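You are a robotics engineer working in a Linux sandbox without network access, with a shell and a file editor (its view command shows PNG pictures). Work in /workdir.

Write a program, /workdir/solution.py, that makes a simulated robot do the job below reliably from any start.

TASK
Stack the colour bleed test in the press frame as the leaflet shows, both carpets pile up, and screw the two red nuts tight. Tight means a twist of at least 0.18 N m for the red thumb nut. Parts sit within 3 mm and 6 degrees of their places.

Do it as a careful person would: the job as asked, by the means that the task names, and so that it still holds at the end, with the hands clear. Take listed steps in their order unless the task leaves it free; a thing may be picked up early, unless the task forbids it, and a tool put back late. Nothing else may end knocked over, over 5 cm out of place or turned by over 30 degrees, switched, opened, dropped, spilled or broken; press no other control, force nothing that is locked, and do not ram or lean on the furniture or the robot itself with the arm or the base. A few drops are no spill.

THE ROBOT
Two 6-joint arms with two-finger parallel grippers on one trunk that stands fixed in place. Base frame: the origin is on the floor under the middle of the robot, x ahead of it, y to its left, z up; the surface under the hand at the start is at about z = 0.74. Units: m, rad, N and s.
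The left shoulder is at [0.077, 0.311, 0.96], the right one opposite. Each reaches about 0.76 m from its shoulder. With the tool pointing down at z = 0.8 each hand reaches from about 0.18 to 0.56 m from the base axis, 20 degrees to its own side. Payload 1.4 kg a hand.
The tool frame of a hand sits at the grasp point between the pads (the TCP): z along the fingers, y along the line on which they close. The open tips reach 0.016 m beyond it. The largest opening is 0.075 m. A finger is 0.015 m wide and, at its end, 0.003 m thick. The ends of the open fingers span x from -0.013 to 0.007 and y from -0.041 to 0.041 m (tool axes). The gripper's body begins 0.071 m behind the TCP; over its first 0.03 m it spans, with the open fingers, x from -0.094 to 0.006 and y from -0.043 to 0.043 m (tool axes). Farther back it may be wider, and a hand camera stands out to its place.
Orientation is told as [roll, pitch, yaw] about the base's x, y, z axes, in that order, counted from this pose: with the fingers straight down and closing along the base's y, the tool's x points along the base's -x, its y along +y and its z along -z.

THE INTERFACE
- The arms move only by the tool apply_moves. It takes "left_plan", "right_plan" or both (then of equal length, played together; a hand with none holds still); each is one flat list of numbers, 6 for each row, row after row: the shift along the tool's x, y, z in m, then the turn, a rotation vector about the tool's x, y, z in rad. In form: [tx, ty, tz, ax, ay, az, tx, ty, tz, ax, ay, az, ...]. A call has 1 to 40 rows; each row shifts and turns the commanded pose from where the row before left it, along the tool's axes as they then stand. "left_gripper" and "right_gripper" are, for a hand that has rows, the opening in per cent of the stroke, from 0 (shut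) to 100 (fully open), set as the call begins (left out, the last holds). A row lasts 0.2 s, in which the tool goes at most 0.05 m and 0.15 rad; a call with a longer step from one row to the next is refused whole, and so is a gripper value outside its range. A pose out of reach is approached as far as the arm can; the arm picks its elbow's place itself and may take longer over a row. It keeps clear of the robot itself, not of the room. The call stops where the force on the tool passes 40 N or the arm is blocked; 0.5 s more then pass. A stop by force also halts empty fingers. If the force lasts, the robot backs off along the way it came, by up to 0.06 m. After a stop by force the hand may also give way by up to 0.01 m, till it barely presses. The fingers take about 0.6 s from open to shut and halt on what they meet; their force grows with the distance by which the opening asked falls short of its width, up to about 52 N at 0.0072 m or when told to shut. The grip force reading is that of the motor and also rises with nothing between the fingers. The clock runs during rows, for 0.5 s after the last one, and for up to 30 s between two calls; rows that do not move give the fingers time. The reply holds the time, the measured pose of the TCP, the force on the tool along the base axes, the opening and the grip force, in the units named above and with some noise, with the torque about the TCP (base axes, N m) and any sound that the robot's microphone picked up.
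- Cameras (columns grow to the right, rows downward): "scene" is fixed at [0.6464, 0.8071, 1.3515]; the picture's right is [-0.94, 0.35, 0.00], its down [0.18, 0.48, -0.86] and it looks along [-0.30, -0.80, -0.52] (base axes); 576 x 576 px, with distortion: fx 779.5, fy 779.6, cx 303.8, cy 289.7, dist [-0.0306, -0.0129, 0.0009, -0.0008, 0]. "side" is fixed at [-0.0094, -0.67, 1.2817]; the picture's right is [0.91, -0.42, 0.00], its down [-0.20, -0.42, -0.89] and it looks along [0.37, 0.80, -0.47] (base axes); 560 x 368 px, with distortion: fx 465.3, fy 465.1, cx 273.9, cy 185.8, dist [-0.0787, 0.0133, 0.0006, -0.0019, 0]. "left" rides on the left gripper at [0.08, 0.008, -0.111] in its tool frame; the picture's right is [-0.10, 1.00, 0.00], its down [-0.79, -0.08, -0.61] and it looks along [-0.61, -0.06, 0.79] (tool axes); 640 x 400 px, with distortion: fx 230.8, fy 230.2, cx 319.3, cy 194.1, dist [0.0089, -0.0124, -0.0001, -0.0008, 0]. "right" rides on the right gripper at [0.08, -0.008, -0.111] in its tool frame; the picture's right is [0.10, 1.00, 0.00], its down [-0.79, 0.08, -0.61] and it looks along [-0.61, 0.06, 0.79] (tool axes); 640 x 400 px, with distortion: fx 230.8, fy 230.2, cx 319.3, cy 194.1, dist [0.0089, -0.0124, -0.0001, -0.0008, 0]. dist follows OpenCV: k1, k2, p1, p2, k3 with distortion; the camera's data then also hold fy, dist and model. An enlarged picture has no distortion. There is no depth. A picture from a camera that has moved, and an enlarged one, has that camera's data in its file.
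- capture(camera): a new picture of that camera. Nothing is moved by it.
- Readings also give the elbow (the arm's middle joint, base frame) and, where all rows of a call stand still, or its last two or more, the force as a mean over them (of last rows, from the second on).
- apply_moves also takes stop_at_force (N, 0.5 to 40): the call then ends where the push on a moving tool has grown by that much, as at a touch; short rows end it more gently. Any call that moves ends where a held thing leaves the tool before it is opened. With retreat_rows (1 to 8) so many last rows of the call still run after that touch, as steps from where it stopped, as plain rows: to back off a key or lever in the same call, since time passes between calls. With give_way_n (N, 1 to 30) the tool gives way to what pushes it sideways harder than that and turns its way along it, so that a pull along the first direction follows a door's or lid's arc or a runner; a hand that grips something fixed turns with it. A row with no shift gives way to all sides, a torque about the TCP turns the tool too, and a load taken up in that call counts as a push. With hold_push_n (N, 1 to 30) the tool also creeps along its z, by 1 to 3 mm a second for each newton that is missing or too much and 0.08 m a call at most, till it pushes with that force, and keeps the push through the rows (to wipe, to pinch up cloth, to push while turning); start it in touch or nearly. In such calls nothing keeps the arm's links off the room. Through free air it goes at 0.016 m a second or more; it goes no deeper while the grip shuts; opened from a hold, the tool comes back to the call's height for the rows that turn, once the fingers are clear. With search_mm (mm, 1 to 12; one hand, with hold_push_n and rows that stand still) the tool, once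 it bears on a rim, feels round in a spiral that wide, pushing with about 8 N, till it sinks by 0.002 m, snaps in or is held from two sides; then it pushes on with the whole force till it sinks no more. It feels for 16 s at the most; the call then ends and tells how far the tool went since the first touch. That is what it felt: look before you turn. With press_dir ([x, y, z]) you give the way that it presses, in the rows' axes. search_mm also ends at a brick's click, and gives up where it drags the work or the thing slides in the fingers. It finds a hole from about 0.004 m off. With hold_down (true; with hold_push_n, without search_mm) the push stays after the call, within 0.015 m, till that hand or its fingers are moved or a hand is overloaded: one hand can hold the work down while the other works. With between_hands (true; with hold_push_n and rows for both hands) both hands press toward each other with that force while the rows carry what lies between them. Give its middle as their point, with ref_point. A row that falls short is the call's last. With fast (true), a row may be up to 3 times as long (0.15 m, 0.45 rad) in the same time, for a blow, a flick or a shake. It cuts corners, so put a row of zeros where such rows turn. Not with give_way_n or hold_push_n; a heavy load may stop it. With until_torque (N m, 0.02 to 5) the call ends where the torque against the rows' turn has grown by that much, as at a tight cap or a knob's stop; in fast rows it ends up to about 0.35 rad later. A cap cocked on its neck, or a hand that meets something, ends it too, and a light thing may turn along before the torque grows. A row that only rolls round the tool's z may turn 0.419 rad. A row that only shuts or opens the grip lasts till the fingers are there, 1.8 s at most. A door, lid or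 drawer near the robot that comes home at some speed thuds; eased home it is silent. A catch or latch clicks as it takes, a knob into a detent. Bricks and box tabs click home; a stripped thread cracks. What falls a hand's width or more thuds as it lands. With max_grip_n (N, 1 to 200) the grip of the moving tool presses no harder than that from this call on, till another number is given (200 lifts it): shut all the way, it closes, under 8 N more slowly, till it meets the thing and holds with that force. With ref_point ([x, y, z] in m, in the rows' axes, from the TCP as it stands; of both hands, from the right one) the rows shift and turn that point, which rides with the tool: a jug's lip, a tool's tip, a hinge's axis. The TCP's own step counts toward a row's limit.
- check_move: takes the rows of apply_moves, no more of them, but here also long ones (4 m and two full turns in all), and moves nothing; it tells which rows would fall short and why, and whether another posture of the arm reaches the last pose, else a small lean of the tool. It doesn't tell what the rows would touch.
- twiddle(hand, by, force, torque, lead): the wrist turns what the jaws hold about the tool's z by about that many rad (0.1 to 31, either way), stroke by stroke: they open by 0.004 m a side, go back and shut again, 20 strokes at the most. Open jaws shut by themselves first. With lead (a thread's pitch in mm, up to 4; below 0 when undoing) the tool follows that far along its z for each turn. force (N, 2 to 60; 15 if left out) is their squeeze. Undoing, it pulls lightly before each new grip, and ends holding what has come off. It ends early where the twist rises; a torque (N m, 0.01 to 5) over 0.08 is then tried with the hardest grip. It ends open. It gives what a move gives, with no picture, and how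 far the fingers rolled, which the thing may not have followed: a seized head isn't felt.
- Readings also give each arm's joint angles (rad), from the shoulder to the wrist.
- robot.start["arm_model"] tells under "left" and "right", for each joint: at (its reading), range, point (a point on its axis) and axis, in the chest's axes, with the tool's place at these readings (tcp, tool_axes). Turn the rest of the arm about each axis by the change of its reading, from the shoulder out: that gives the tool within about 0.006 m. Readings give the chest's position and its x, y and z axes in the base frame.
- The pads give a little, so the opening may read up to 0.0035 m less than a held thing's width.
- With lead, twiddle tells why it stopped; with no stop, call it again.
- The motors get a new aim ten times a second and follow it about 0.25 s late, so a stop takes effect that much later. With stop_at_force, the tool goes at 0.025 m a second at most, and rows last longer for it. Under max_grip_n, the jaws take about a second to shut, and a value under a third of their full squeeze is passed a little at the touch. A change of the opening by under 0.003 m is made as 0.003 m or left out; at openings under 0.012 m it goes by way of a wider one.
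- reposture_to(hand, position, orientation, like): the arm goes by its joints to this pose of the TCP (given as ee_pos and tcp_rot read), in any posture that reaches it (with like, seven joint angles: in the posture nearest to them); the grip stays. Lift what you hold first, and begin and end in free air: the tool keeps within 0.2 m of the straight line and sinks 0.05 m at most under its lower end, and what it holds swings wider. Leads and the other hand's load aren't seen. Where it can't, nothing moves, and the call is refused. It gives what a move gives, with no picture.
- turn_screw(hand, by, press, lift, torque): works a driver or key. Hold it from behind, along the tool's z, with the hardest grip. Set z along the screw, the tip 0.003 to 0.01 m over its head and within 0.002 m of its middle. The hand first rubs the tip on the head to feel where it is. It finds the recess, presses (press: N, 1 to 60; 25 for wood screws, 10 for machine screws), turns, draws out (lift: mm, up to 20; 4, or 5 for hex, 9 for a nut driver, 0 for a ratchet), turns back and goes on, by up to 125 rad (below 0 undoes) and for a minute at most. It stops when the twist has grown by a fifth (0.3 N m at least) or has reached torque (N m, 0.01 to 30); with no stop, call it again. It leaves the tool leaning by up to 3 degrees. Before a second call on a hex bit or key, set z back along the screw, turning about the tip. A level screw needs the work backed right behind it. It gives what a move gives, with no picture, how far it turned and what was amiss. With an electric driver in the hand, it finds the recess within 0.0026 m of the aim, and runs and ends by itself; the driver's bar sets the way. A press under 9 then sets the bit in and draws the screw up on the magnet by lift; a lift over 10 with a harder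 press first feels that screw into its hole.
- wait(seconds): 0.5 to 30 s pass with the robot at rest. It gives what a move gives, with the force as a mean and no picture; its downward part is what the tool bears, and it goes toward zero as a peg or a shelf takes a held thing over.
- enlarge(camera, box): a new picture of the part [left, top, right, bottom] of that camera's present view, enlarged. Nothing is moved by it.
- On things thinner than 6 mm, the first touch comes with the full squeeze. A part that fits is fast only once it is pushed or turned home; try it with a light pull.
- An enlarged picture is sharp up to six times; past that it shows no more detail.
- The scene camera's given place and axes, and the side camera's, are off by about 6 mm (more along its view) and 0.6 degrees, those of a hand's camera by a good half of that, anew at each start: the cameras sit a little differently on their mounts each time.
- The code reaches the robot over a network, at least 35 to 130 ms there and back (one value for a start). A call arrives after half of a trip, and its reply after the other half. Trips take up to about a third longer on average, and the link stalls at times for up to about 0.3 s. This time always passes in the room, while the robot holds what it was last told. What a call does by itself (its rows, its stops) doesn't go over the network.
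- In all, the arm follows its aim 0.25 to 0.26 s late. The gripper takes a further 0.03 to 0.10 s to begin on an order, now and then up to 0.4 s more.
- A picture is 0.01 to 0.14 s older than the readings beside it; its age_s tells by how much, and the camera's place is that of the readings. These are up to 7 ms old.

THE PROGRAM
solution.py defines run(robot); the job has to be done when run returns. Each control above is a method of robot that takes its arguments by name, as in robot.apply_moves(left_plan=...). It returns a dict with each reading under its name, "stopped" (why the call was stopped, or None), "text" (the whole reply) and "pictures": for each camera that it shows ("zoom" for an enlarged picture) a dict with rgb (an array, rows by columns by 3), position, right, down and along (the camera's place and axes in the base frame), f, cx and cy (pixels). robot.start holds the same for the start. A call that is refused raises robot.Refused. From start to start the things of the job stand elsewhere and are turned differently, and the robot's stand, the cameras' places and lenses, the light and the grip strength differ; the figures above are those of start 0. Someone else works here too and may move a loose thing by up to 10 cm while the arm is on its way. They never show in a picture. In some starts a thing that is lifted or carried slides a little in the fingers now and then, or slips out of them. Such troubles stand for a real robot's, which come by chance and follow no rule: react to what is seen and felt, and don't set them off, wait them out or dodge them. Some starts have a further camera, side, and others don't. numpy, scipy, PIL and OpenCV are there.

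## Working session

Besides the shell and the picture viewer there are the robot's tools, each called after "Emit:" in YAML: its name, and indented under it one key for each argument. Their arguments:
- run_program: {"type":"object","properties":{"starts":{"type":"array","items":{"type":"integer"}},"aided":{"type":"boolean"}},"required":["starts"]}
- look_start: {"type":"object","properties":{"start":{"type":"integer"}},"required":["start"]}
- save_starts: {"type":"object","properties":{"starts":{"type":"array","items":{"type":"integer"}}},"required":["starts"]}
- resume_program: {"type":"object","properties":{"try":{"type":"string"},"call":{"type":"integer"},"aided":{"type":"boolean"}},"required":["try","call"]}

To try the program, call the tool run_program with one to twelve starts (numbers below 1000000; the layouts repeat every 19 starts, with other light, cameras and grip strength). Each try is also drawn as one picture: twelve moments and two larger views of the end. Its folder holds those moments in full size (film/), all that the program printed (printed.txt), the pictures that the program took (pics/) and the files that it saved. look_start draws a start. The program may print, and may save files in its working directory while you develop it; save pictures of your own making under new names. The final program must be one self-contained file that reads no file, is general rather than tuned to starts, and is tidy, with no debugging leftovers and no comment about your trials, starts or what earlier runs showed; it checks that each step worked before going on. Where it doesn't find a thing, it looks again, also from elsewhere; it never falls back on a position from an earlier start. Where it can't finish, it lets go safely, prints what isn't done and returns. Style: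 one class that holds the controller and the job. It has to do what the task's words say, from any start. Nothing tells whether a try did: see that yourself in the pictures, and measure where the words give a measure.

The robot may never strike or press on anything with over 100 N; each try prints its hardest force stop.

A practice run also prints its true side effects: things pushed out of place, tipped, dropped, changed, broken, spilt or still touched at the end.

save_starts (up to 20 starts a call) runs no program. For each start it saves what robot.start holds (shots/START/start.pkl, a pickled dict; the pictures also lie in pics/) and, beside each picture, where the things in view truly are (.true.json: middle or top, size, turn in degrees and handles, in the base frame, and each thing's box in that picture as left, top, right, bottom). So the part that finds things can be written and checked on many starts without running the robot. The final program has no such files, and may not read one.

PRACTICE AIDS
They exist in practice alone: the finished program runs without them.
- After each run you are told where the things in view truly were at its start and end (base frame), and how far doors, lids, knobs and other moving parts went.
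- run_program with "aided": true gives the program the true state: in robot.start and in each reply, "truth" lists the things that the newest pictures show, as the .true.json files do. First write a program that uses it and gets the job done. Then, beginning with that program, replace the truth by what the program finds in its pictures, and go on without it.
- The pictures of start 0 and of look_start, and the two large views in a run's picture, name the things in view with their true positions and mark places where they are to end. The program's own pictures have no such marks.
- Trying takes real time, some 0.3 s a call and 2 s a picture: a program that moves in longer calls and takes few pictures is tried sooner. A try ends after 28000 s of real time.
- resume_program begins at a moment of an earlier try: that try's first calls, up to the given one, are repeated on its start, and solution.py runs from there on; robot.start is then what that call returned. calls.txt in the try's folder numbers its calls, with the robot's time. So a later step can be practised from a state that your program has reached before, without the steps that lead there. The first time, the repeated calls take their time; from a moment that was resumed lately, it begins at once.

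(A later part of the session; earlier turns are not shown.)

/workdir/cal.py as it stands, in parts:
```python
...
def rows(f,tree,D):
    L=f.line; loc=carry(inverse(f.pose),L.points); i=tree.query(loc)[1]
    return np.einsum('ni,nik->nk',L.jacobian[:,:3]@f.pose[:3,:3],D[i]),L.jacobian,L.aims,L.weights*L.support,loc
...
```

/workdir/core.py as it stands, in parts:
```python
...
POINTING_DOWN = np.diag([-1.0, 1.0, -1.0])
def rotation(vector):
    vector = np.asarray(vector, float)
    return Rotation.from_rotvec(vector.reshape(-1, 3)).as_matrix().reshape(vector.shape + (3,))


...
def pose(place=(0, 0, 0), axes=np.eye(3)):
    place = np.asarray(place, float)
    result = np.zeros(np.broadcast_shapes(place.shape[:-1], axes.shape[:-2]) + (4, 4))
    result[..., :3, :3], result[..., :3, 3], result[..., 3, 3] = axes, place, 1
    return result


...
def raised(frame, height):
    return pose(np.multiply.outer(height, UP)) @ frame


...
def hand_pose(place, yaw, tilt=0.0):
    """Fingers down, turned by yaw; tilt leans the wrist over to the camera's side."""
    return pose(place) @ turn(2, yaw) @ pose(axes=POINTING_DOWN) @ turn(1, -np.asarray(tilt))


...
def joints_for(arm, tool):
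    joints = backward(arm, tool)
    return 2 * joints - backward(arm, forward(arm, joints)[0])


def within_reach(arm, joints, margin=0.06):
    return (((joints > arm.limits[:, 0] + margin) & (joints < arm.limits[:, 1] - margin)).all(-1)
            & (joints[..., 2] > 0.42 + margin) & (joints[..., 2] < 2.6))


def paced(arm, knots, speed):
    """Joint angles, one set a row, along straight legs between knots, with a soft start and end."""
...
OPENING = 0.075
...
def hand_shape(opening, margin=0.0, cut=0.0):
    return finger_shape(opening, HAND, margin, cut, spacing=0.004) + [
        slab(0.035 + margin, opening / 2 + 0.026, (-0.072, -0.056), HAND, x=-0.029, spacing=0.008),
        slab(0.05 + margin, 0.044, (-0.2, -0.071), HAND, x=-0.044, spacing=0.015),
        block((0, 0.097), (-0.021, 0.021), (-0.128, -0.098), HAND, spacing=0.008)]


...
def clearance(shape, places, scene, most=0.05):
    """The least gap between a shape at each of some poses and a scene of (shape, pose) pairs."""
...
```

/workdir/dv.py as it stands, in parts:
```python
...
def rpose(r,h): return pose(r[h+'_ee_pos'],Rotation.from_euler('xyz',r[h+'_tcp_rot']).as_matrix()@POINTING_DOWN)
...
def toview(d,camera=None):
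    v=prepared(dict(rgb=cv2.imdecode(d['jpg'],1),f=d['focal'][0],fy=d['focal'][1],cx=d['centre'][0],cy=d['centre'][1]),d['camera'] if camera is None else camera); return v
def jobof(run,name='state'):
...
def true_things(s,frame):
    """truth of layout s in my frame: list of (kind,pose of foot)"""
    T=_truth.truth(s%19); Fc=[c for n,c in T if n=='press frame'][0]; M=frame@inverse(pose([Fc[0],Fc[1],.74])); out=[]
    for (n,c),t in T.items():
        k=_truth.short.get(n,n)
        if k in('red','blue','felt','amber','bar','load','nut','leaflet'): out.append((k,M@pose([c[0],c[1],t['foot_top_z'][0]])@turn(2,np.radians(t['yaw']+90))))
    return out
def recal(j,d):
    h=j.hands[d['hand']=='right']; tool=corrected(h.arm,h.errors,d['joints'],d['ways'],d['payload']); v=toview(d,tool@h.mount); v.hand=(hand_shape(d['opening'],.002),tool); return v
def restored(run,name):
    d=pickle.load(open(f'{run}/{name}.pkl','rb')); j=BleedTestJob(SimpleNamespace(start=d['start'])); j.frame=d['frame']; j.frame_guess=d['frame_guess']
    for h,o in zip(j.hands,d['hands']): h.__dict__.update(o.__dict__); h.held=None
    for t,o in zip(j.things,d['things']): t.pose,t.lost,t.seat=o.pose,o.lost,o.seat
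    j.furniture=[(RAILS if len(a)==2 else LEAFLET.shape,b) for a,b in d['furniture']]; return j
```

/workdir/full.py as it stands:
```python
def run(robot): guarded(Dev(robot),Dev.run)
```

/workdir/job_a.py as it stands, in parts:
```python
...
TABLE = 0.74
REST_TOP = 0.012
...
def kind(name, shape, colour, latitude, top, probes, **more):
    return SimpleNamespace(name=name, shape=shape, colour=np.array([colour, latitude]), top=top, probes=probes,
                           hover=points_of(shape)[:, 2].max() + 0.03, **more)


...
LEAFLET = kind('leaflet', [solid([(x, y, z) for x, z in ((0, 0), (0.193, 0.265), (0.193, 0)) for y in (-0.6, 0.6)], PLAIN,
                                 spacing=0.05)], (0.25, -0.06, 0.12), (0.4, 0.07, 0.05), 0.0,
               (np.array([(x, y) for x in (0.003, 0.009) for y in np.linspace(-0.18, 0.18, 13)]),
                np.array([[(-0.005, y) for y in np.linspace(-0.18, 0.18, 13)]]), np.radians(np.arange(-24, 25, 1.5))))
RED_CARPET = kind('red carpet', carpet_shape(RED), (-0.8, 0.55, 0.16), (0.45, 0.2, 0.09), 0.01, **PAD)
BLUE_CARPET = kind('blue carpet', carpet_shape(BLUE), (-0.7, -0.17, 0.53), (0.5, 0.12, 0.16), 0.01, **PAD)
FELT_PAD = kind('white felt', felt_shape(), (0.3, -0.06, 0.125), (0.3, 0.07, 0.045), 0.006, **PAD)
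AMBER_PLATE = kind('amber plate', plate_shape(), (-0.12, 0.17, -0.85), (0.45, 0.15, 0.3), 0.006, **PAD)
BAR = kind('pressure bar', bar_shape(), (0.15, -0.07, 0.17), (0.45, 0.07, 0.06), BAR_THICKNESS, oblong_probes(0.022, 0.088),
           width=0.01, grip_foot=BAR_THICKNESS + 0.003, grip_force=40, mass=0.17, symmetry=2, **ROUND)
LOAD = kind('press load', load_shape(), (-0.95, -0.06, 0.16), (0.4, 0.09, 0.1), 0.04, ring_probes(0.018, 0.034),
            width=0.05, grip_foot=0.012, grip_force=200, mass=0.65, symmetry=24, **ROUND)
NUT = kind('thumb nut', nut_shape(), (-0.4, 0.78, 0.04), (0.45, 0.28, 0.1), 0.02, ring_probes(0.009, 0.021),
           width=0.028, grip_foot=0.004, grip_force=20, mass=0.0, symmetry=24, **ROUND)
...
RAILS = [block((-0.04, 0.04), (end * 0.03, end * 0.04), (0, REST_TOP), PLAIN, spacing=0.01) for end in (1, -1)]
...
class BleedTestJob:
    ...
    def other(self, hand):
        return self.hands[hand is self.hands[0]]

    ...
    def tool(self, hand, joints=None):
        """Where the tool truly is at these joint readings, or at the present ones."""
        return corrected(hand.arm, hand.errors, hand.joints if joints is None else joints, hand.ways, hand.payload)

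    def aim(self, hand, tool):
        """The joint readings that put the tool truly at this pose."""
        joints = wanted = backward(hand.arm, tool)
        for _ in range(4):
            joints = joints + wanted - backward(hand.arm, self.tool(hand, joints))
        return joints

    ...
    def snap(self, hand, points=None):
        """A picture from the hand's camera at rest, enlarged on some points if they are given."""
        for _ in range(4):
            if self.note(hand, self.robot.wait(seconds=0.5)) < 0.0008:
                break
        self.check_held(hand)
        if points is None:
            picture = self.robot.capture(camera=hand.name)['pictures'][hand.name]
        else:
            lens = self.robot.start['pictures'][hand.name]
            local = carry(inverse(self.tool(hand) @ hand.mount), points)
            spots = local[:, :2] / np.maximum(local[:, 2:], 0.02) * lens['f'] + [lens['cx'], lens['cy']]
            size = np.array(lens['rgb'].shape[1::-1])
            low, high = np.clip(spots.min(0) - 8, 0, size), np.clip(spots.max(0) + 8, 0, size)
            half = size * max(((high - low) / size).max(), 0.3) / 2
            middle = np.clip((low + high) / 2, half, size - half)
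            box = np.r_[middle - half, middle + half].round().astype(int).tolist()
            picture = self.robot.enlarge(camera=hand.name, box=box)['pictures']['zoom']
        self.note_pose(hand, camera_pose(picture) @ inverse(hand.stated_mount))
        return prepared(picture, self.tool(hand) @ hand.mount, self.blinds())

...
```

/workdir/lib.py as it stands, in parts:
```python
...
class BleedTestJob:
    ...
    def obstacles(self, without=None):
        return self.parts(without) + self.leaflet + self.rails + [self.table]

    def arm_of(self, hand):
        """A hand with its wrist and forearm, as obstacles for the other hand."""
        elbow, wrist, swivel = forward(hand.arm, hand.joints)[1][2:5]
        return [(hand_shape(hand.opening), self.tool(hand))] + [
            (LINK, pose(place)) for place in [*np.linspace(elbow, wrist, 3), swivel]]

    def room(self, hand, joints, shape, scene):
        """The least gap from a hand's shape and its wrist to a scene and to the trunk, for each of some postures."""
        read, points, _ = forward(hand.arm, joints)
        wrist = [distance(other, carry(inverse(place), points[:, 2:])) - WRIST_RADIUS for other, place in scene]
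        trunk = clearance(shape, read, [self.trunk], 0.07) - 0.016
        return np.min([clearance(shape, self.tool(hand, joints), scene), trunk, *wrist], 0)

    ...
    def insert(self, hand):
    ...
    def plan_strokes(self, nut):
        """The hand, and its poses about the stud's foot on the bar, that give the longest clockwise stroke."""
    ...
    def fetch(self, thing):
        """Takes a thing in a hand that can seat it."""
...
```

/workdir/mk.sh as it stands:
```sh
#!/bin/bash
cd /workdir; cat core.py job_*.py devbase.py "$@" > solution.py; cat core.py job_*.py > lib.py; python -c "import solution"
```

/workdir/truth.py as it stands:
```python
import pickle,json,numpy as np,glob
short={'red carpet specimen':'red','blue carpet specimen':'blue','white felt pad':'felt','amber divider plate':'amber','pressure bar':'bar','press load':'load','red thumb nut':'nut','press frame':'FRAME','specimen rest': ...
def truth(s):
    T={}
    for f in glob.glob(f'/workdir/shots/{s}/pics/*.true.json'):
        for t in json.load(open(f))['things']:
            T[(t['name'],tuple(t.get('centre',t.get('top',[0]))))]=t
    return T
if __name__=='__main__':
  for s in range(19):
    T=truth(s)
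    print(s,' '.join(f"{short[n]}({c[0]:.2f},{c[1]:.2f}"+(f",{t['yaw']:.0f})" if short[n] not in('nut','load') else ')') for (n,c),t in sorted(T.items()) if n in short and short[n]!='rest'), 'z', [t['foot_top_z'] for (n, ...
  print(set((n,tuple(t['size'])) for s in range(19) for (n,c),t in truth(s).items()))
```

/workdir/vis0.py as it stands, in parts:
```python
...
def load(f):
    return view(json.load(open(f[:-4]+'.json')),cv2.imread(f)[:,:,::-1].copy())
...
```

```bash
cd /workdir && python - <<'EOF'
s=open('dv.py').read()
s=s.replace("j.furniture=[(RAILS if len(a)==2 else LEAFLET.shape,b) for a,b in d['furniture']]; return j","F=d['furniture'] if 'furniture' in d else d['rails']+d['leaflet']; j.rails=[(RAILS,b) for a,b in F if len(a)==2]; j.leaflet=[(LEAFLET.shape,b) for a,b in F if len(a)!=2]; return j")
s=s.replace("d['camera'] if camera is None else camera); return v","d['camera'] if camera is None else camera,[]); return v")
s=s.replace("v.hand=(hand_shape(d['opening'],.002),tool); return v","v.blinds=[j.trunk,(hand_shape(d['opening'],.0015),tool)]; return v")
s=s.replace("h.__dict__.update(o.__dict__); h.held=None","h.__dict__.update(o.__dict__); h.held=None; h.parked=False")
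open('dv.py','w').write(s)
EOF
cat > dry.py <<'EOF'
from dv import *
import truth
K=dict(red=RED_CARPET,blue=BLUE_CARPET,felt=FELT_PAD,amber=AMBER_PLATE,bar=BAR,load=LOAD,nut=NUT)
class Mock:
    class Refused(Exception): pass
    def __init__(s,st): s.start=st; s.r={k:v for k,v in st.items() if k!='pictures'}; s.r.update(stopped=None,text=''); s.rows=0; s.calls=0; s.width=0; s.job=None; s.worst=[]
    def wait(s,seconds): return dict(s.r)
    def apply_moves(s,**k):
        s.calls+=1
        for h in s.job.hands:
            n=h.name
            if n+'_plan' in k:
                P=rpose(s.r,n); rows=np.reshape(k[n+'_plan'],(-1,6)); s.rows+=len(rows); assert len(rows)<=40
                assert np.linalg.norm(rows[:,:3],axis=1).max()<=.05 and np.linalg.norm(rows[:,3:],axis=1).max()<=.15,rows
                Ps=[]
                for r in rows: P=P@pose(r[:3],rotation(r[3:])); Ps.append(P)
                J=joints_for(h.arm,np.array(Ps))
                if not within_reach(h.arm,J,0.0).all(): print('   REACH',n,s.job.tag,sys._getframe(3).f_code.co_name,J[~within_reach(h.arm,J,0.)][0],end='')
                s.r[n+'_ee_pos']=P[:3,3]; s.r[n+'_tcp_rot']=Rotation.from_matrix(P[:3,:3]@POINTING_DOWN).as_euler('xyz')
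                if n+'_gripper' in k: s.r[n+'_gripper_width']=max(k[n+'_gripper']*.00075,s.width if k[n+'_gripper']==0 else 0)
        return dict(s.r)
class Dry(BleedTestJob):
    tag=''
    def locate(s,*a): pass
    def watch(s,*a): pass
    def frame_views(s,*a): pass
    def inspect(s,h,t): t.seat=t.target
    def pick(s,t,p):
        s.robot.width=t.kind.width; g=t.pose@p.grasp; s.out.append('%s:%s %.1f y%d t%d'%(t.kind.name[-4:],p.hand.name[0],p.cost,np.degrees(np.arctan2(-g[1,0],-g[0,0])),np.degrees(np.arcsin(-g[2,0])))); super().pick(t,p); p.hand.payload=0
    def route(s,h,goal):
        t=time.time(); k=super().route(h,goal); J=paced(h.arm,np.vstack([h.joints,k]),.01); scene=s.obstacles(h.held)+s.arm_of(s.other(h)); T=s.tool(h,J)
        g=s.room(h,J,hand_shape(h.opening),scene)
        if h.held: g=np.minimum(g,clearance(h.held.shape,T@h.grip,scene+[s.trunk]))
        away=np.linalg.norm(T[:,None,:2,3]-T[[0,-1],:2,3],axis=2).min(1)
        m=g[away>.03].min() if (away>.03).any() else .05
        if m<.01 or time.time()-t>3: s.out.append('[gap %.0f %.1fs %s]'%(m*1e3,time.time()-t,sys._getframe(3).f_code.co_name))
        return k
    def post_witness(s,h,t,p):
        super().post_witness(h,t,p); w=s.other(h); e=(s.tool(w)@w.mount-p)[:3,3]; o=(s.tool(h)@h.mount-p)[:3,3]
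        s.out[-1]+=' W-' if w.parked else ' W%d/%d'%(np.degrees(np.arccos(e@o/np.linalg.norm(e)/np.linalg.norm(o))),np.linalg.norm(e)*100)
def world(s,cls=Dry):
    st=pickle.load(open(f'shots/{s}/start.pkl','rb')); r=Mock(st); j=cls(r); r.job=j; j.out=[]
    c=[c for n,c in truth.truth(s) if n=='press frame'][0]; j.frame=pose([c[0],c[1],TABLE]); T=true_things(s,j.frame)
    j.leaflet=[(LEAFLET.shape,p) for n,p in T if n=='leaflet']
    for t in j.things:
        for i,(n,p) in enumerate(T):
            if K.get(n) is t.kind: t.pose=p; t.lost=False; T.pop(i); break
        if t.pose is not None and t.kind.feet[0]: j.rails.append((RAILS,raised(t.pose,-REST_TOP)))
    left,right=j.things[-2:]
    if not right.lost and left.pose[1,3]<right.pose[1,3]: left.pose,right.pose=right.pose,left.pose
    return j
if __name__=='__main__':
  for s in map(int,sys.argv[1:]):
    j=world(s); t0=time.time()
    for i,t in enumerate(j.things):
        j.tag=i
        if t.pose is None: j.out.append('?'); t.seat=t.target; continue
        try: j.insert(j.fetch(t))
        except Trouble as e: j.out.append('TROUBLE '+str(e)); t.seat=t.target; [setattr(h,'held',None) for h in j.hands]
    for n in j.things[-2:]:
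        p=j.plan_strokes(n); j.out.append('S%s%d'%(p.hand.name[0],len(p.grasps)))
    print(s,' | '.join(j.out),'cpu',round(time.time()-t0),'rows',j.robot.rows,flush=True)
EOF
export OMP_NUM_THREADS=1 OPENBLAS_NUM_THREADS=1; (timeout 550 python dry.py 0 1 2 3 4 5 6 7 8 9 > /tmp/d1.txt 2>&1 &); timeout 550 python dry.py 10 11 12 13 14 15 16 17 18 > /tmp/d2.txt 2>&1; sleep 5; cat /tmp/d1.txt /tmp/d2.txt
```

```text
0 rpet:l 1.3 y-81 t19 W83/35 | felt:l 1.3 y-80 t14 W80/35 | late:r 1.3 y84 t5 W83/35 | rpet:r 1.3 y88 t5 W83/35 | felt:l 1.3 y-85 t5 W90/35 |  bar:r 1.4 y123 t40 W106/29 | load:r 1.5 y-57 t-14 W47/35 |  nut:l 1.2 y46 t5 W48/35 |  nut:r 1.1 y104 t15 W93/35 | Sl37 | Sl37 cpu 46 rows 996
1 rpet:l 1.3 y-83 t24 W96/35 | felt:l 1.4 y-82 t19 W83/35 | late:r 1.8 y90 t25 | [gap 25 3.6s insert] W96/35 | rpet:r 1.3 y95 t15 W80/35 | felt:l 1.4 y-87 t24 W97/35 |  bar:r 1.1 y28 t14 W80/35 | load:r 1.1 y40 t14 W65/35 |  nut:r 1.1 y61 t24 W90/35 |  nut:r 1.1 y84 t14 W88/35 | Sl37 | Sr37 cpu 39 rows 962
2 rpet:l 1.5 y-93 t34 W90/35 | felt:l 1.4 y-92 t29 W88/35 | late:r 1.5 y109 t5 W91/35 | rpet:r 1.7 y-66 t15 W89/35 | felt:l 3.6 y84 t4 | felt:l 1.5 y-89 t29 W88/35 |  bar:r 1.2 y25 t14 W62/35 | load:r 1.7 y82 t45 W119/30 |  nut:r 1.1 y70 t19 W94/35 |  nut:r 1.1 y89 t14 W88/35 | Sr31 | Sr37 cpu 44 rows 1071
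3 rpet:l 1.3 y-99 t19 W83/35 | felt:l 1.3 y-98 t19 W83/35 | late:r 1.3 y98 t5 W91/35 | rpet:r 1.3 y102 t5 W91/35 | felt:l 1.4 y-103 t19 W83/35 |  bar:r 1.1 y19 t14 W81/35 | load:r 1.1 y72 t19 W100/35 |  nut:l 1.1 y-50 t19 W100/35 |  nut:r 1.2 y-4 t29 W80/35 | Sr37 | Sr37 cpu 44 rows 914
4 rpet:l 1.4 y-110 t14 W80/35 | felt:l 1.3 y-109 t10 W92/35 | late:r 1.3 y100 t5 W83/35 | rpet:r 1.3 y104 t5 W83/35 | felt:l 1.3 y-114 t0 W- |  bar:r 1.5 y127 t39 W106/29 | load:l 1.1 y-99 t15 W92/35 |  nut:r 1.2 y111 t29 W108/29 |  nut:l 1.2 y-68 t20 W93/35 | Sl37 | Sl37 cpu 47 rows 973
5 rpet:r 1.4 y83 t14 W79/35 | felt:l 1.3 y-95 t15 W80/35 | late:r 1.3 y95 t5 W83/35 | rpet:r 1.3 y98 t5 W83/35 | felt:l 1.3 y-100 t5 W83/35 |  bar:l 1.2 y-96 t14 W94/35 | load:r 1.1 y-42 t14 W46/35 |  nut:r 1.1 y71 t14 W90/35 |  nut:r 1.1 y18 t15 W82/35 | Sr37 | Sr37 cpu 47 rows 1024
6 rpet:r 1.6 y106 t35 W89/35 | felt:l 1.3 y-72 t10 W86/35 | late:r 1.4 y110 t14 W80/35 | rpet:r 1.4 y114 t14 W80/35 | felt:l 1.3 y-77 t5 W90/35 |  bar:l 1.2 y-78 t14 W94/35 | load:l 1.1 y-48 t15 W65/35 |  nut:l 1.1 y59 t14 W38/35 |  nut:r 1.1 y97 t14 W87/35 | Sl37 | Sl36 cpu 46 rows 946
7 rpet:l 1.3 y-78 t19 W82/35 | felt:l 1.3 y-77 t14 W80/35 | late:r 2.6 y-58 t35 | [gap 38 3.5s insert] W89/35 | rpet:r 1.7 y-54 t19 W83/35 | felt:l 1.3 y-82 t14 W80/35 |  bar:l 1.2 y-37 t14 W94/35 | load:l 1.1 y-78 t19 W99/35 |  nut:l 1.1 y-21 t19 W72/35 |  nut:r 1.1 y67 t14 W71/35 | Sl37 | Sr37 cpu 43 rows 945
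10 rpet:l 1.3 y-76 t19 W82/35 | felt:l 1.3 y-75 t14 W80/35 | late:r 1.3 y87 t5 W91/35 | rpet:r 1.3 y90 t5 W91/35 | felt:l 1.3 y-80 t14 W80/35 |  bar:l 1.1 y-71 t15 W70/35 | load:r 1.1 y58 t15 W95/35 |  nut:l 1.1 y-82 t14 W71/35 |  nut:r 1.1 y-59 t14 W37/35 | Sl37 | Sr37 cpu 40 rows 937
11 rpet:l 1.3 y-55 t19 W82/35 | felt:l 1.3 y-54 t14 W80/35 | late:r 1.4 y70 t9 W78/35 | rpet:r 1.3 y74 t15 W80/35 | felt:l 1.3 y-59 t5 W90/35 |  bar:l 1.1 y-95 t15 W77/35 | load:r 1.1 y35 t25 W83/35 |  nut:l 1.1 y6 t15 W62/35 |  nut:r 1.1 y74 t14 W71/35 | Sl37 | Sr37 cpu 39 rows 965
12 rpet:r 1.9 y126 t29 W99/35 | felt:l 1.3 y-52 t10 W78/35 | late:r 1.3 y97 t5 W83/35 | rpet:r 1.3 y101 t5 W83/35 | felt:l 1.3 y-57 t5 W83/35 |  bar:l 1.7 y28 t-20 W48/35 | load:r 1.1 y-47 t14 W46/35 |  nut:r 1.2 y73 t24 W102/29 |  nut:r 2.3 y-35 t-20 W47/29 | Sr37 | Sr37 cpu 49 rows 1014
13 rpet:l 1.3 y-66 t25 W97/35 | felt:l 1.4 y-65 t19 W83/35 | late:r 1.4 y97 t14 W80/35 | rpet:r 1.3 y100 t15 W80/35 | felt:l 1.4 y-70 t24 W97/35 |  bar:r 1.1 y47 t14 W52/35 | load:r 1.1 y42 t14 W65/35 |  nut:r 1.3 y37 t29 | [gap 28 3.9s pick] W107/30 |  nut:r 1.1 y-5 t14 W63/35 | Sl37 | Sr37 cpu 38 rows 918
14 rpet:l 1.3 y-53 t19 W83/35 | felt:l 1.4 y-52 t19 W83/35 | late:r 1.3 y88 t5 W90/35 | rpet:r 1.3 y91 t5 W90/35 | felt:l 1.4 y-57 t19 W83/35 |  bar:r 1.2 y26 t14 W73/35 | load:r 1.4 y-61 t-9 W43/35 |  nut:r 1.1 y-4 t14 W50/35 |  nut:r 1.1 y82 t14 W88/35 | Sr37 | Sr37 cpu 39 rows 938
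15 rpet:l 1.7 y-87 t39 W92/35 | felt:l 1.6 y-86 t35 W90/35 | late:r 1.6 y81 t29 W99/35 | rpet:r 1.5 y86 t29 W99/35 | felt:l 1.7 y-91 t40 W93/35 |  bar:r 1.1 y22 t24 W73/35 | load:r 1.1 y21 t24 W74/35 |  nut:l 1.1 y-10 t20 W72/35 |  nut:r 1.1 y1 t19 W63/35 | Sl23 | Sr32 cpu 43 rows 962
16 rpet:r 1.2 y86 t19 W82/35 | felt:l 1.3 y-93 t14 W80/35 | late:r 1.3 y83 t5 W91/35 | rpet:r 1.3 y88 t5 W91/35 | felt:l 1.3 y-98 t9 W77/35 |  bar:r 1.8 y-43 t-14 W57/30 | load:r 1.1 y-46 t14 W47/35 |  nut:r 1.1 y116 t14 W98/35 |  nut:r 1.1 y78 t14 W82/35 | Sr37 | Sr37 cpu 41 rows 1001
17 rpet:l 1.3 y-61 t19 W82/35 | felt:l 1.3 y-60 t14 W80/35 | late:r 1.3 y95 t5 W83/35 | rpet:r 1.3 y98 t5 W83/35 | felt:l 1.3 y-65 t5 W90/35 |  bar:l 1.1 y-114 t14 W86/35 | load:l 1.1 y-71 t14 W96/35 |  nut:l 1.1 y-1 t14 W74/35 |  nut:r 1.1 y86 t14 W88/35 | Sl37 | Sl37 cpu 44 rows 962
18 rpet:l 1.3 y-68 t19 W83/35 | felt:l 1.3 y-67 t14 W80/35 | late:r 1.4 y106 t5 W83/35 | rpet:r 1.4 y110 t5 W83/35 | felt:l 1.3 y-72 t5 W91/35 |  bar:l 1.1 y-89 t14 W70/35 | load:l 1.1 y-87 t14 W96/35 |  nut:r 1.2 y17 t14 W93/35 |  nut:r 1.1 y100 t14 W86/35 | Sl37 | Sl37 cpu 50 rows 978
```

```bash
cd /workdir && tail -2 /tmp/d1.txt; cat > t30.py <<'EOF'
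from dry import *
class D2(Dry):
    def post_witness(self,hand,thing,place):
        witness, scene = self.other(hand), self.obstacles() + self.arm_of(hand)
        bearing, span, aside, tilt = (a.ravel() for a in np.meshgrid(
            np.radians(np.arange(60, 181, 20)) * witness.side, (0.2, 0.25, 0.3), (-0.7, 0, 0.7), np.radians([20, 40])))
        eyes = np.c_[place[:2, 3] + span[:, None] * np.c_[np.cos(bearing), np.sin(bearing)], place[2, 3] + 0.05 + 0.45 * span]
        tools = hand_pose(eyes, bearing + np.pi + aside, tilt) @ pose(-witness.mount[:3, 3])
        joints = self.aim(witness, tools); r=within_reach(witness.arm, joints)
        a=self.room(witness, joints, hand_shape(OPENING), self.obstacles()); b=self.room(witness, joints, hand_shape(OPENING), self.arm_of(hand))
        print(self.tag,hand.name,'reach',r.sum(),'obst',(r&(a>.04)).sum(),'arm',(r&(b>.04)).sum(),'both',(r&(a>.04)&(b>.04)).sum())
        if self.tag in(4,):
            for i in np.flatnonzero(r): print('   ',np.degrees([bearing[i],aside[i],tilt[i]]).round(),span[i],tools[i,:3,3].round(3),a[i].round(3),b[i].round(3))
        super().post_witness(hand,thing,place)
j=world(4,D2)
for i,t in enumerate(j.things): j.tag=i; j.insert(j.fetch(t))
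EOF
python t30.py
```

```text
7 rpet:l 1.3 y-78 t19 W82/35 | felt:l 1.3 y-77 t14 W80/35 | late:r 2.6 y-58 t35 | [gap 38 3.5s insert] W89/35 | rpet:r 1.7 y-54 t19 W83/35 | felt:l 1.3 y-82 t14 W80/35 |  bar:l 1.2 y-37 t14 W94/35 | load:l 1.1 y-78 t19 W99/35 |  nut:l 1.1 y-21 t19 W72/35 |  nut:r 1.1 y67 t14 W71/35 | Sl37 | Sr37 cpu 43 rows 945
8 rpet:l 1.3 y-100 t19 W83/35 | felt:l 1.3 y-99 t14 W81/35 | late:r 1.5 y62 t19 W83/35 | rpet:r 1.4 y66 t19 W83/35 | felt:l 1.3 y-104 t14 W81/35 |  bar:l 1.1 y-53 t15 W94/35 | load:l 1.2 y-32 t25 W83/35 |  nut:r 1.3 y26 t29 | [gap 18 5.3s insert] W107/30 |  nut:r 1.2 y99 t24 | [gap 34 4.4s pick] W95/35 | Sl37 | Sr37 cpu 44 rows 874
0 left reach 113 obst 67 arm 10 both 10
1 left reach 113 obst 66 arm 4 both 4
2 right reach 110 obst 66 arm 1 both 1
3 right reach 110 obst 66 arm 1 both 1
4 left reach 113 obst 67 arm 0 both 0
    [-60. -40.  20.] 0.2 [ 0.497 -0.035  0.855] 0.042 -0.037
    [-60. -40.  40.] 0.2 [ 0.5   -0.016  0.898] 0.05 -0.041
    [-60.   0.  20.] 0.2 [ 0.421 -0.054  0.855] 0.018 -0.109
    [-60.   0.  40.] 0.2 [ 0.412 -0.037  0.898] 0.05 -0.085
    [-80. -40.  20.] 0.2 [ 0.47  -0.07   0.855] 0.026 -0.065
    [-80. -40.  40.] 0.2 [ 0.479 -0.053  0.898] 0.05 -0.069
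    [-80.   0.  20.] 0.2 [ 0.392 -0.062  0.855] 0.022 -0.1
    [-80.   0.  40.] 0.2 [ 0.389 -0.043  0.898] 0.05 -0.074
    [-80.  40.  20.] 0.2 [ 0.328 -0.105  0.855] 0.035 -0.072
    [-100.  -40.   20.] 0.2 [ 0.432 -0.093  0.855] 0.023 -0.078
    [-100.  -40.   40.] 0.2 [ 0.447 -0.081  0.898] 0.05 -0.053
    [-100.    0.   20.] 0.2 [ 0.362 -0.059  0.855] 0.015 -0.085
    [-100.    0.   40.] 0.2 [ 0.365 -0.04   0.898] 0.05 -0.064
    [-100.   40.   20.] 0.2 [ 0.287 -0.078  0.855] 0.038 -0.059
    [-100.   40.   40.] 0.2 [ 0.277 -0.061  0.898] 0.05 -0.053
    [-120.  -40.   20.] 0.2 [ 0.389 -0.102  0.855] 0.015 -0.078
    [-120.  -40.   40.] 0.2 [ 0.407 -0.096  0.898] 0.05 -0.053
    [-120.    0.   20.] 0.2 [ 0.335 -0.046  0.855] 0.018 -0.088
    [-120.    0.   40.] 0.2 [ 0.344 -0.029  0.898] 0.05 -0.065
    [-120.   40.   20.] 0.2 [ 0.257 -0.038  0.855] 0.037 -0.03
    [-120.   40.   40.] 0.2 [ 0.254 -0.019  0.898] 0.046 -0.028
    [-140.  -40.   20.] 0.2 [ 0.345 -0.096  0.855] 0.029 -0.067
    [-140.  -40.   40.] 0.2 [ 0.365 -0.096  0.898] 0.05 -0.052
    [-140.    0.   20.] 0.2 [ 0.314 -0.025  0.855] 0.023 -0.062
    [-140.    0.   40.] 0.2 [ 0.328 -0.012  0.898] 0.046 -0.028
    [-140.   40.   20.] 0.2 [0.243 0.01  0.855] 0.022 -0.054
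    [-140.   40.   40.] 0.2 [0.247 0.029 0.898] 0.039 -0.035
    [-160.  -40.   20.] 0.2 [ 0.306 -0.075  0.855] 0.032 -0.055
    [-160.  -40.   40.] 0.2 [ 0.324 -0.082  0.898] 0.037 -0.026
    [-160.    0.   20.] 0.2 [0.301 0.003 0.855] 0.031 -0.053
    [-160.    0.   40.] 0.2 [0.319 0.009 0.898] 0.037 -0.064
    [-160.   40.   20.] 0.2 [0.247 0.059 0.855] 0.026 -0.056
    [-160.   40.   40.] 0.2 [0.256 0.076 0.898] 0.025 -0.056
    [-180.  -40.   20.] 0.2 [ 0.277 -0.042  0.855] 0.033 -0.04
    [-180.  -40.   40.] 0.2 [ 0.292 -0.054  0.898] 0.035 -0.064
    [-180.    0.   20.] 0.2 [0.298 0.033 0.855] 0.032 -0.073
    [-180.    0.   40.] 0.2 [0.318 0.033 0.898] 0.038 -0.085
    [-180.   40.   20.] 0.2 [0.267 0.104 0.855] 0.03 -0.067
    [-180.   40.   40.] 0.2 [0.281 0.117 0.898] 0.027 -0.061
    [-60. -40.  20.] 0.25 [ 0.522 -0.078  0.877] 0.05 -0.012
    [-60. -40.  40.] 0.25 [ 0.525 -0.059  0.92 ] 0.05 -0.017
    [-60.   0.  20.] 0.25 [ 0.446 -0.097  0.877] 0.05 -0.065
    [-60.   0.  40.] 0.25 [ 0.437 -0.081  0.92 ] 0.05 -0.041
    [-80. -40.  20.] 0.25 [ 0.478 -0.119  0.877] 0.05 -0.044
    [-80. -40.  40.] 0.25 [ 0.488 -0.102  0.92 ] 0.05 -0.029
    [-80.   0.  20.] 0.25 [ 0.401 -0.111  0.877] 0.05 -0.057
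    [-80.   0.  40.] 0.25 [ 0.398 -0.092  0.92 ] 0.05 -0.025
    [-100.  -40.   20.] 0.25 [ 0.423 -0.142  0.877] 0.05 -0.028
    [-100.  -40.   40.] 0.25 [ 0.438 -0.13   0.92 ] 0.05 -0.025
    [-100.    0.   20.] 0.25 [ 0.353 -0.108  0.877] 0.05 -0.061
    [-100.    0.   40.] 0.25 [ 0.357 -0.089  0.92 ] 0.05 -0.027
    [-100.   40.   20.] 0.25 [ 0.278 -0.127  0.877] 0.05 -0.025
    [-100.   40.   40.] 0.25 [ 0.268 -0.11   0.92 ] 0.05 -0.01
    [-120.  -40.   20.] 0.25 [ 0.364 -0.145  0.877] 0.05 -0.032
    [-120.  -40.   40.] 0.25 [ 0.382 -0.139  0.92 ] 0.05 -0.016
    [-120.    0.   20.] 0.25 [ 0.31  -0.089  0.877] 0.05 -0.059
    [-120.    0.   40.] 0.25 [ 0.319 -0.073  0.92 ] 0.05 -0.022
    [-120.   40.   20.] 0.25 [ 0.232 -0.081  0.877] 0.023 0.004
    [-120.   40.   40.] 0.25 [ 0.229 -0.062  0.92 ] 0.031 -0.004
    [-140.  -40.   20.] 0.25 [ 0.307 -0.128  0.877] 0.047 -0.033
    [-140.  -40.   40.] 0.25 [ 0.326 -0.128  0.92 ] 0.05 -0.014
    [-140.    0.   20.] 0.25 [ 0.275 -0.057  0.877] 0.045 -0.024
    [-140.    0.   40.] 0.25 [ 0.29  -0.044  0.92 ] 0.045 -0.003
    [-140.   40.   20.] 0.25 [ 0.205 -0.023  0.877] 0.002 -0.043
    [-140.   40.   40.] 0.25 [ 0.208 -0.004  0.92 ] 0.02 -0.004
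    [-160.  -40.   20.] 0.25 [ 0.259 -0.092  0.877] 0.05 -0.006
    [-160.  -40.   40.] 0.25 [ 0.277 -0.099  0.92 ] 0.042 -0.012
    [-160.    0.   20.] 0.25 [ 0.254 -0.014  0.877] 0.049 -0.065
    [-160.    0.   40.] 0.25 [ 0.272 -0.008  0.92 ] 0.039 -0.042
    [-160.   40.   20.] 0.25 [0.2   0.042 0.877] 0.002 -0.031
    [-160.   40.   40.] 0.25 [0.209 0.059 0.92 ] 0.024 -0.007
    [-180.  -40.   20.] 0.25 [ 0.227 -0.042  0.877] 0.024 -0.055
    [-180.  -40.   40.] 0.25 [ 0.242 -0.054  0.92 ] 0.04 -0.026
    [-180.    0.   20.] 0.25 [0.248 0.033 0.877] 0.05 -0.071
    [-180.    0.   40.] 0.25 [0.268 0.033 0.92 ] 0.05 -0.04
    [-180.   40.   20.] 0.25 [0.217 0.104 0.877] 0.019 -0.044
    [-180.   40.   40.] 0.25 [0.231 0.117 0.92 ] 0.045 -0.068
    [-60. -40.  20.] 0.3 [ 0.547 -0.122  0.9  ] 0.05 0.013
    [-60. -40.  40.] 0.3 [ 0.55  -0.103  0.943] 0.05 0.008
    [-60.   0.  20.] 0.3 [ 0.471 -0.141  0.9  ] 0.05 -0.022
    [-80. -40.  20.] 0.3 [ 0.487 -0.168  0.9  ] 0.05 0.004
    [-80. -40.  40.] 0.3 [ 0.497 -0.152  0.943] 0.05 0.01
    [-80.   0.  20.] 0.3 [ 0.41 -0.16  0.9 ] 0.05 -0.007
    [-80.   0.  40.] 0.3 [ 0.406 -0.141  0.943] 0.05 0.011
    [-100.  -40.   20.] 0.3 [ 0.415 -0.192  0.9  ] 0.05 0.019
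    [-100.  -40.   40.] 0.3 [ 0.43  -0.179  0.943] 0.05 0.019
    [-100.    0.   20.] 0.3 [ 0.345 -0.157  0.9  ] 0.05 -0.009
    [-100.    0.   40.] 0.3 [ 0.348 -0.138  0.943] 0.05 0.017
    [-100.   40.   20.] 0.3 [ 0.269 -0.176  0.9  ] 0.05 0.006
    [-100.   40.   40.] 0.3 [ 0.259 -0.16   0.943] 0.05 0.036
    [-120.  -40.   20.] 0.3 [ 0.339 -0.189  0.9  ] 0.05 0.014
    [-120.  -40.   40.] 0.3 [ 0.357 -0.182  0.943] 0.05 0.017
    [-120.    0.   20.] 0.3 [ 0.285 -0.133  0.9  ] 0.05 -0.015
    [-120.    0.   40.] 0.3 [ 0.294 -0.116  0.943] 0.05 0.007
    [-120.   40.   20.] 0.3 [ 0.207 -0.125  0.9  ] 0.008 0.008
    [-120.   40.   40.] 0.3 [ 0.204 -0.106  0.943] 0.039 0.018
    [-140.  -40.   20.] 0.3 [ 0.269 -0.16   0.9  ] 0.05 -0.0
    [-140.  -40.   40.] 0.3 [ 0.288 -0.16   0.943] 0.05 0.024
    [-140.    0.   20.] 0.3 [ 0.237 -0.089  0.9  ] 0.039 0.015
    [-140.    0.   40.] 0.3 [ 0.252 -0.076  0.943] 0.05 0.029
    [-140.   40.   20.] 0.3 [ 0.167 -0.055  0.9  ] 0.007 -0.003
    [-140.   40.   40.] 0.3 [ 0.17  -0.036  0.943] 0.05 0.027
    [-160.  -40.   20.] 0.3 [ 0.212 -0.109  0.9  ] 0.03 0.019
    [-160.  -40.   40.] 0.3 [ 0.23  -0.116  0.943] 0.05 0.002
    [-160.    0.   20.] 0.3 [ 0.207 -0.031  0.9  ] 0.027 -0.032
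    [-160.    0.   40.] 0.3 [ 0.225 -0.025  0.943] 0.05 -0.001
    [-160.   40.   20.] 0.3 [0.153 0.025 0.9  ] 0.011 -0.015
    [-160.   40.   40.] 0.3 [0.162 0.041 0.943] 0.05 0.017
    [-180.  -40.   20.] 0.3 [ 0.177 -0.042  0.9  ] 0.004 -0.002
    [-180.    0.   20.] 0.3 [0.198 0.033 0.9  ] 0.032 -0.037
    [-180.    0.   40.] 0.3 [0.218 0.033 0.943] 0.05 -0.038
    [-180.   40.   20.] 0.3 [0.167 0.104 0.9  ] 0.011 -0.065
    [-180.   40.   40.] 0.3 [0.181 0.117 0.943] 0.05 -0.052
5 right reach 108 obst 74 arm 39 both 39
6 left reach 110 obst 89 arm 8 both 8
7 right reach 102 obst 90 arm 21 both 21
8 left reach 108 obst 96 arm 13 both 13
```

```bash
cd /workdir && python - <<'EOF'
p='job_b.py'; s=open(p).read()
s=s.replace("(0.2, 0.25, 0.3), (-0.7, 0, 0.7), np.radians([20, 40])))","(0.23, 0.28, 0.33, 0.38), (-0.7, 0, 0.7), np.radians([0, 20, 40])))")
s=s.replace("place[2, 3] + 0.05 + 0.45 * span]","place[2, 3] + 0.09 + 0.3 * span]")
open(p,'w').write(s)
EOF
./mk.sh full.py; export OMP_NUM_THREADS=1 OPENBLAS_NUM_THREADS=1; (python dry.py 4 9 2 > /tmp/d1.txt 2>&1 &); python dry.py 0 12 15 > /tmp/d2.txt 2>&1; sleep 15; cat /tmp/d1.txt /tmp/d2.txt
```

```text
4 rpet:l 1.4 y-110 t14 W81/37 | felt:l 1.3 y-109 t10 W80/43 | late:r 1.3 y100 t5 W77/37 | rpet:r 1.3 y104 t5 W77/37 | felt:l 1.3 y-114 t0 W76/43 |  bar:r 1.5 y127 t39 W111/27 | load:l 1.1 y-99 t15 W97/38 |  nut:r 1.2 y111 t29 W107/28 |  nut:l 1.2 y-68 t20 W93/33 | Sl37 | Sl37 cpu 68 rows 1052
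9 rpet:l 1.5 y-61 t10 W81/43 | felt:l 1.3 y-60 t14 W81/37 | late:r 1.4 y97 t9 W79/37 | rpet:r 1.4 y100 t20 W83/32 | felt:l 1.3 y-65 t5 W78/43 |  bar:l 1.1 y-110 t14 W96/38 | load:r 1.1 y62 t20 W98/33 |  nut:r 1.1 y73 t25 W87/33 |  nut:r 1.1 y98 t14 W86/32 | Sl37 | Sl36 cpu 64 rows 993
2 rpet:l 1.5 y-93 t34 W90/32 | felt:l 1.4 y-92 t29 W88/32 | late:r 1.5 y109 t5 W85/38 | rpet:r 1.7 y-66 t15 W89/32 | felt:l 3.6 y84 t4 | felt:l 1.5 y-89 t29 W87/32 |  bar:r 1.2 y25 t14 W62/33 | load:r 1.7 y82 t45 W116/28 |  nut:r 1.1 y70 t19 W93/33 |  nut:r 1.1 y89 t14 W90/38 | Sr31 | Sr37 cpu 57 rows 1076
0 rpet:l 1.3 y-81 t19 W84/37 | felt:l 1.3 y-80 t14 W82/37 | late:r 1.3 y84 t5 W77/37 | rpet:r 1.3 y88 t5 W77/37 | felt:l 1.3 y-85 t5 W77/37 |  bar:r 1.3 y123 t40 W111/27 | load:r 1.5 y-57 t-14 W47/33 |  nut:l 1.2 y46 t5 W38/33 |  nut:r 1.1 y104 t15 W94/38 | Sl37 | Sl37 cpu 63 rows 1005
12 rpet:r 1.9 y126 t29 W88/37 | felt:l 1.3 y-52 t10 W79/37 | late:r 1.3 y97 t5 W78/43 | rpet:r 1.3 y101 t5 W78/43 | felt:l 1.3 y-57 t5 W77/37 |  bar:l 1.7 y28 t-20 W49/32 | load:r 1.1 y-47 t14 W48/38 |  nut:r 1.2 y73 t24 W97/33 |  nut:r 2.3 y-35 t-20 W48/32 | Sr37 | Sr37 cpu 68 rows 1061
15 rpet:l 1.7 y-87 t39 W103/28 | felt:l 1.6 y-86 t35 W91/37 | late:r 1.6 y81 t29 W99/33 | rpet:r 1.5 y86 t29 W89/38 | felt:l 1.7 y-91 t40 W104/28 |  bar:r 1.1 y22 t24 W73/33 | load:r 1.1 y21 t24 W61/33 |  nut:l 1.1 y-10 t20 W72/33 |  nut:r 1.1 y1 t19 W63/33 | Sl23 | Sr32 cpu 57 rows 962
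```

```bash
cd /workdir && python - <<'EOF'
p='job_a.py'; s=open(p).read()
s=s.replace("half = size * max(((high - low) / size).max(), 0.3) / 2","half = size * np.clip(max(((high - low) / size).max(), 0.048 / local[:, 2].mean()), 0.18, 1) / 2")
open(p,'w').write(s)
EOF
./mk.sh full.py
```

```text
(no output)
```

Emit:
run_program:
  starts: [1,4,11,12]
  aided: true

```text
start 1: the program ran to its end; ended at 1288 s after 724 calls; force stops 0; side effects: none; picture: runs/025_start1/film.png
truly, at the start (base frame, m): red carpet specimen middle [0.426, 0.209, 0.757], turned -83.0 degrees; white felt pad middle [0.501, 0.216, 0.755], turned -82.0 degrees; amber divider plate middle [0.578, -0.184, 0.755], turned -89.0 degrees; blue carpet specimen middle [0.503, -0.188, 0.757], turned -85.0 degrees; white felt pad middle [0.576, 0.223, 0.755], turned -87.0 degrees; pressure bar middle [0.31, 0.036, 0.754], turned -77.0 degrees; press load middle [0.557, -0.33, 0.771], turned -49.0 degrees; red thumb nut middle [0.333, -0.285, 0.75], turned -125.0 degrees; red thumb nut middle [0.38, -0.185, 0.75], turned -163.0 degrees; blue tube plug middle [0.326, 0.403, 0.747], turned 1.0 degrees; blue tube plug middle [0.406, 0.403, 0.747], turned 1.0 degrees; green tube plug middle [0.286, 0.583, 0.747], turned 1.0 degrees; green tube plug middle [0.366, 0.583, 0.747], turned 1.0 degrees; specimen rest middle [0.54, -0.186, 0.746], turned -87.0 degrees; yellow tube plug middle [0.446, 0.583, 0.747], turned 1.0 degrees; press frame middle [0.485, -0.025, 0.783], turned -90.0 degrees
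truly, at the end (base frame, m): red carpet specimen middle [0.485, -0.025, 0.76], turned -90.0 degrees; white felt pad middle [0.484, -0.024, 0.768], turned -90.0 degrees; amber divider plate middle [0.484, -0.025, 0.773], turned -90.0 degrees; blue carpet specimen middle [0.485, -0.026, 0.781], turned -90.0 degrees; white felt pad middle [0.484, -0.026, 0.789], turned -90.0 degrees; pressure bar middle [0.484, -0.024, 0.805], turned -90.0 degrees; press load middle [0.485, -0.025, 0.832], turned -48.0 degrees; red thumb nut middle [0.485, -0.097, 0.811], turned -176.0 degrees; red thumb nut middle [0.486, 0.047, 0.811], turned 176.0 degrees; blue tube plug middle [0.326, 0.403, 0.747], turned 1.0 degrees; blue tube plug middle [0.406, 0.403, 0.747], turned 1.0 degrees; green tube plug middle [0.286, 0.583, 0.747], turned 1.0 degrees; green tube plug middle [0.366, 0.583, 0.747], turned 1.0 degrees; yellow tube plug middle [0.446, 0.583, 0.747], turned 1.0 degrees; specimen rest middle [0.501, 0.216, 0.746], turned -85.0 degrees; red carpet strip middle [0.175, -0.762, 0.788], turned -180.0 degrees
The test is stacked and both thumb nuts are tight.

start 4: the program ran to its end; ended at 1313 s after 711 calls; force stops 0; side effects: none; picture: runs/025_start4/film.png
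truly, at the start (base frame, m): red carpet specimen middle [0.304, 0.267, 0.757], turned -110.0 degrees; white felt pad middle [0.373, 0.239, 0.755], turned -109.0 degrees; amber divider plate middle [0.443, -0.211, 0.755], turned -79.0 degrees; blue carpet specimen middle [0.369, -0.227, 0.757], turned -75.0 degrees; white felt pad middle [0.443, 0.212, 0.755], turned -114.0 degrees; pressure bar middle [0.212, 0.079, 0.754], turned -82.0 degrees; press load middle [0.271, -0.159, 0.771], turned -114.0 degrees; red thumb nut middle [0.3, -0.051, 0.75], turned 67.0 degrees; red thumb nut middle [0.467, -0.018, 0.75], turned -129.0 degrees; specimen rest middle [0.373, 0.239, 0.746], turned -112.0 degrees; specimen rest middle [0.406, -0.219, 0.746], turned -77.0 degrees; press frame middle [0.385, 0.025, 0.783], turned -90.0 degrees; blue tube plug middle [0.306, 0.453, 0.747], turned 1.0 degrees; blue tube plug middle [0.226, 0.453, 0.747], turned 1.0 degrees; leaflet middle [0.626, 0.006, 0.873], turned -94.0 degrees
truly, at the end (base frame, m): red carpet specimen middle [0.385, 0.024, 0.76], turned -90.0 degrees; white felt pad middle [0.386, 0.024, 0.768], turned -90.0 degrees; amber divider plate middle [0.385, 0.025, 0.773], turned -90.0 degrees; blue carpet specimen middle [0.385, 0.025, 0.781], turned -90.0 degrees; white felt pad middle [0.386, 0.025, 0.789], turned -90.0 degrees; pressure bar middle [0.385, 0.026, 0.805], turned -90.0 degrees; press load middle [0.386, 0.026, 0.832], turned -114.0 degrees; red thumb nut middle [0.385, -0.047, 0.811], turned 69.0 degrees; red thumb nut middle [0.385, 0.097, 0.811], turned -160.0 degrees; blue tube plug middle [0.226, 0.453, 0.747], turned 1.0 degrees; blue tube plug middle [0.306, 0.453, 0.747], turned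 1.0 degrees; specimen rest middle [0.373, 0.239, 0.746], turned -112.0 degrees; green tube plug middle [0.266, 0.633, 0.747], turned 1.0 degrees; green tube plug middle [0.186, 0.633, 0.747], turned 1.0 degrees; specimen rest middle [0.406, -0.219, 0.746], turned -77.0 degrees; yellow tube plug middle [0.346, 0.633, 0.747], turned 1.0 degrees
Mishap: the press load does not go down into its place.
The test is stacked and both thumb nuts are tight.

start 11: the program ran to its end; ended at 1520 s after 855 calls; force stops 0; side effects: none; picture: runs/025_start11/film.png
truly, at the start (base frame, m): red carpet specimen middle [0.338, 0.222, 0.757], turned -55.0 degrees; white felt pad middle [0.401, 0.263, 0.755], turned -54.0 degrees; amber divider plate middle [0.506, -0.215, 0.755], turned -110.0 degrees; blue carpet specimen middle [0.435, -0.192, 0.757], turned -106.0 degrees; white felt pad middle [0.464, 0.303, 0.755], turned -59.0 degrees; pressure bar middle [0.247, 0.066, 0.754], turned -95.0 degrees; press load middle [0.547, -0.04, 0.771], turned 110.0 degrees; red thumb nut middle [0.275, -0.215, 0.75], turned -91.0 degrees; red thumb nut middle [0.326, -0.064, 0.75], turned 97.0 degrees; press frame middle [0.435, 0.025, 0.783], turned -90.0 degrees; specimen rest middle [0.401, 0.263, 0.746], turned -57.0 degrees; specimen rest middle [0.47, -0.204, 0.746], turned -108.0 degrees; blue tube plug middle [0.276, 0.453, 0.747], turned 1.0 degrees; blue tube plug middle [0.356, 0.453, 0.747], turned 1.0 degrees
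truly, at the end (base frame, m): red carpet specimen middle [0.436, 0.024, 0.76], turned -91.0 degrees; white felt pad middle [0.436, 0.024, 0.768], turned -90.0 degrees; amber divider plate middle [0.435, 0.025, 0.773], turned -90.0 degrees; blue carpet specimen middle [0.436, 0.025, 0.781], turned -90.0 degrees; white felt pad middle [0.436, 0.024, 0.789], turned -90.0 degrees; pressure bar middle [0.436, 0.025, 0.805], turned -90.0 degrees; press load middle [0.437, 0.025, 0.832], turned 108.0 degrees; red thumb nut middle [0.435, -0.047, 0.811], turned -101.0 degrees; red thumb nut middle [0.436, 0.097, 0.811], turned 113.0 degrees; blue tube plug middle [0.276, 0.453, 0.747], turned 1.0 degrees; blue tube plug middle [0.356, 0.453, 0.747], turned 1.0 degrees; specimen rest middle [0.401, 0.263, 0.746], turned -57.0 degrees; green tube plug middle [0.236, 0.633, 0.747], turned 1.0 degrees; green tube plug middle [0.316, 0.633, 0.747], turned 1.0 degrees; yellow tube plug middle [0.396, 0.633, 0.747], turned 1.0 degrees; specimen rest middle [0.47, -0.204, 0.746], turned -108.0 degrees
Mishap: the pressure bar has caught on its way down.
Mishap: the pressure bar does not go down into its place.
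Mishap: the pressure bar does not go down into its place.
Mishap: the pressure bar does not go down into its place.
The test is stacked and both thumb nuts are tight.

start 12: the program ran to its end; ended at 994 s after 582 calls; force stops 0; side effects: none; picture: runs/025_start12/film.png
truly, at the start (base frame, m): red carpet specimen middle [0.233, 0.156, 0.757], turned -53.0 degrees; white felt pad middle [0.294, 0.199, 0.755], turned -52.0 degrees; amber divider plate middle [0.454, -0.215, 0.755], turned -82.0 degrees; blue carpet specimen middle [0.38, -0.229, 0.757], turned -78.0 degrees; white felt pad middle [0.356, 0.242, 0.755], turned -57.0 degrees; pressure bar middle [0.202, -0.009, 0.754], turned 74.0 degrees; press load middle [0.298, -0.171, 0.771], turned -167.0 degrees; red thumb nut middle [0.301, -0.092, 0.75], turned 73.0 degrees; red thumb nut middle [0.199, -0.273, 0.75], turned 115.0 degrees; specimen rest middle [0.417, -0.222, 0.746], turned -80.0 degrees; specimen rest middle [0.294, 0.199, 0.746], turned -55.0 degrees; press frame middle [0.385, -0.025, 0.783], turned -90.0 degrees; leaflet middle [0.605, -0.02, 0.873], turned -90.0 degrees; blue tube plug middle [0.306, 0.403, 0.747], turned 1.0 degrees; blue tube plug middle [0.226, 0.403, 0.747], turned 1.0 degrees
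truly, at the end (base frame, m): red carpet specimen middle [0.384, -0.025, 0.76], turned -90.0 degrees; white felt pad middle [0.385, -0.026, 0.789], turned -90.0 degrees; amber divider plate middle [0.385, -0.024, 0.774], turned -90.0 degrees; blue carpet specimen middle [0.384, -0.024, 0.782], turned -90.0 degrees; white felt pad middle [0.384, -0.026, 0.768], turned -90.0 degrees; pressure bar middle [0.385, -0.025, 0.806], turned 90.0 degrees; press load middle [0.384, -0.024, 0.833], turned -167.0 degrees; red thumb nut middle [0.385, 0.047, 0.82], turned 56.0 degrees; red thumb nut middle [0.199, -0.273, 0.75], turned 115.0 degrees; blue tube plug middle [0.226, 0.403, 0.747], turned 1.0 degrees; blue tube plug middle [0.306, 0.403, 0.747], turned 1.0 degrees; specimen rest middle [0.294, 0.199, 0.746], turned -55.0 degrees; yellow tube plug middle [0.346, 0.583, 0.747], turned 1.0 degrees; specimen rest middle [0.417, -0.222, 0.746], turned -80.0 degrees; red carpet strip middle [0.075, -0.762, 0.788], turned -180.0 degrees
Mishap: the thumb nut is not where it was.
Mishap: no hand can bring the thumb nut to its place.
Mishap: no hand can bring the thumb nut to its place.
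Mishap: the thumb nut is not where it was.
Mishap: no hand can bring the thumb nut to its place.
Mishap: the thumb nut is not where it was.
Mishap: no hand can bring the thumb nut to its place.
Mishap: no hand can bring the thumb nut to its place.
Mishap: the thumb nut is not where it was.
Not done: the thumb nut is not in its place. Left to do: thumb nut, tightening the nuts.
```

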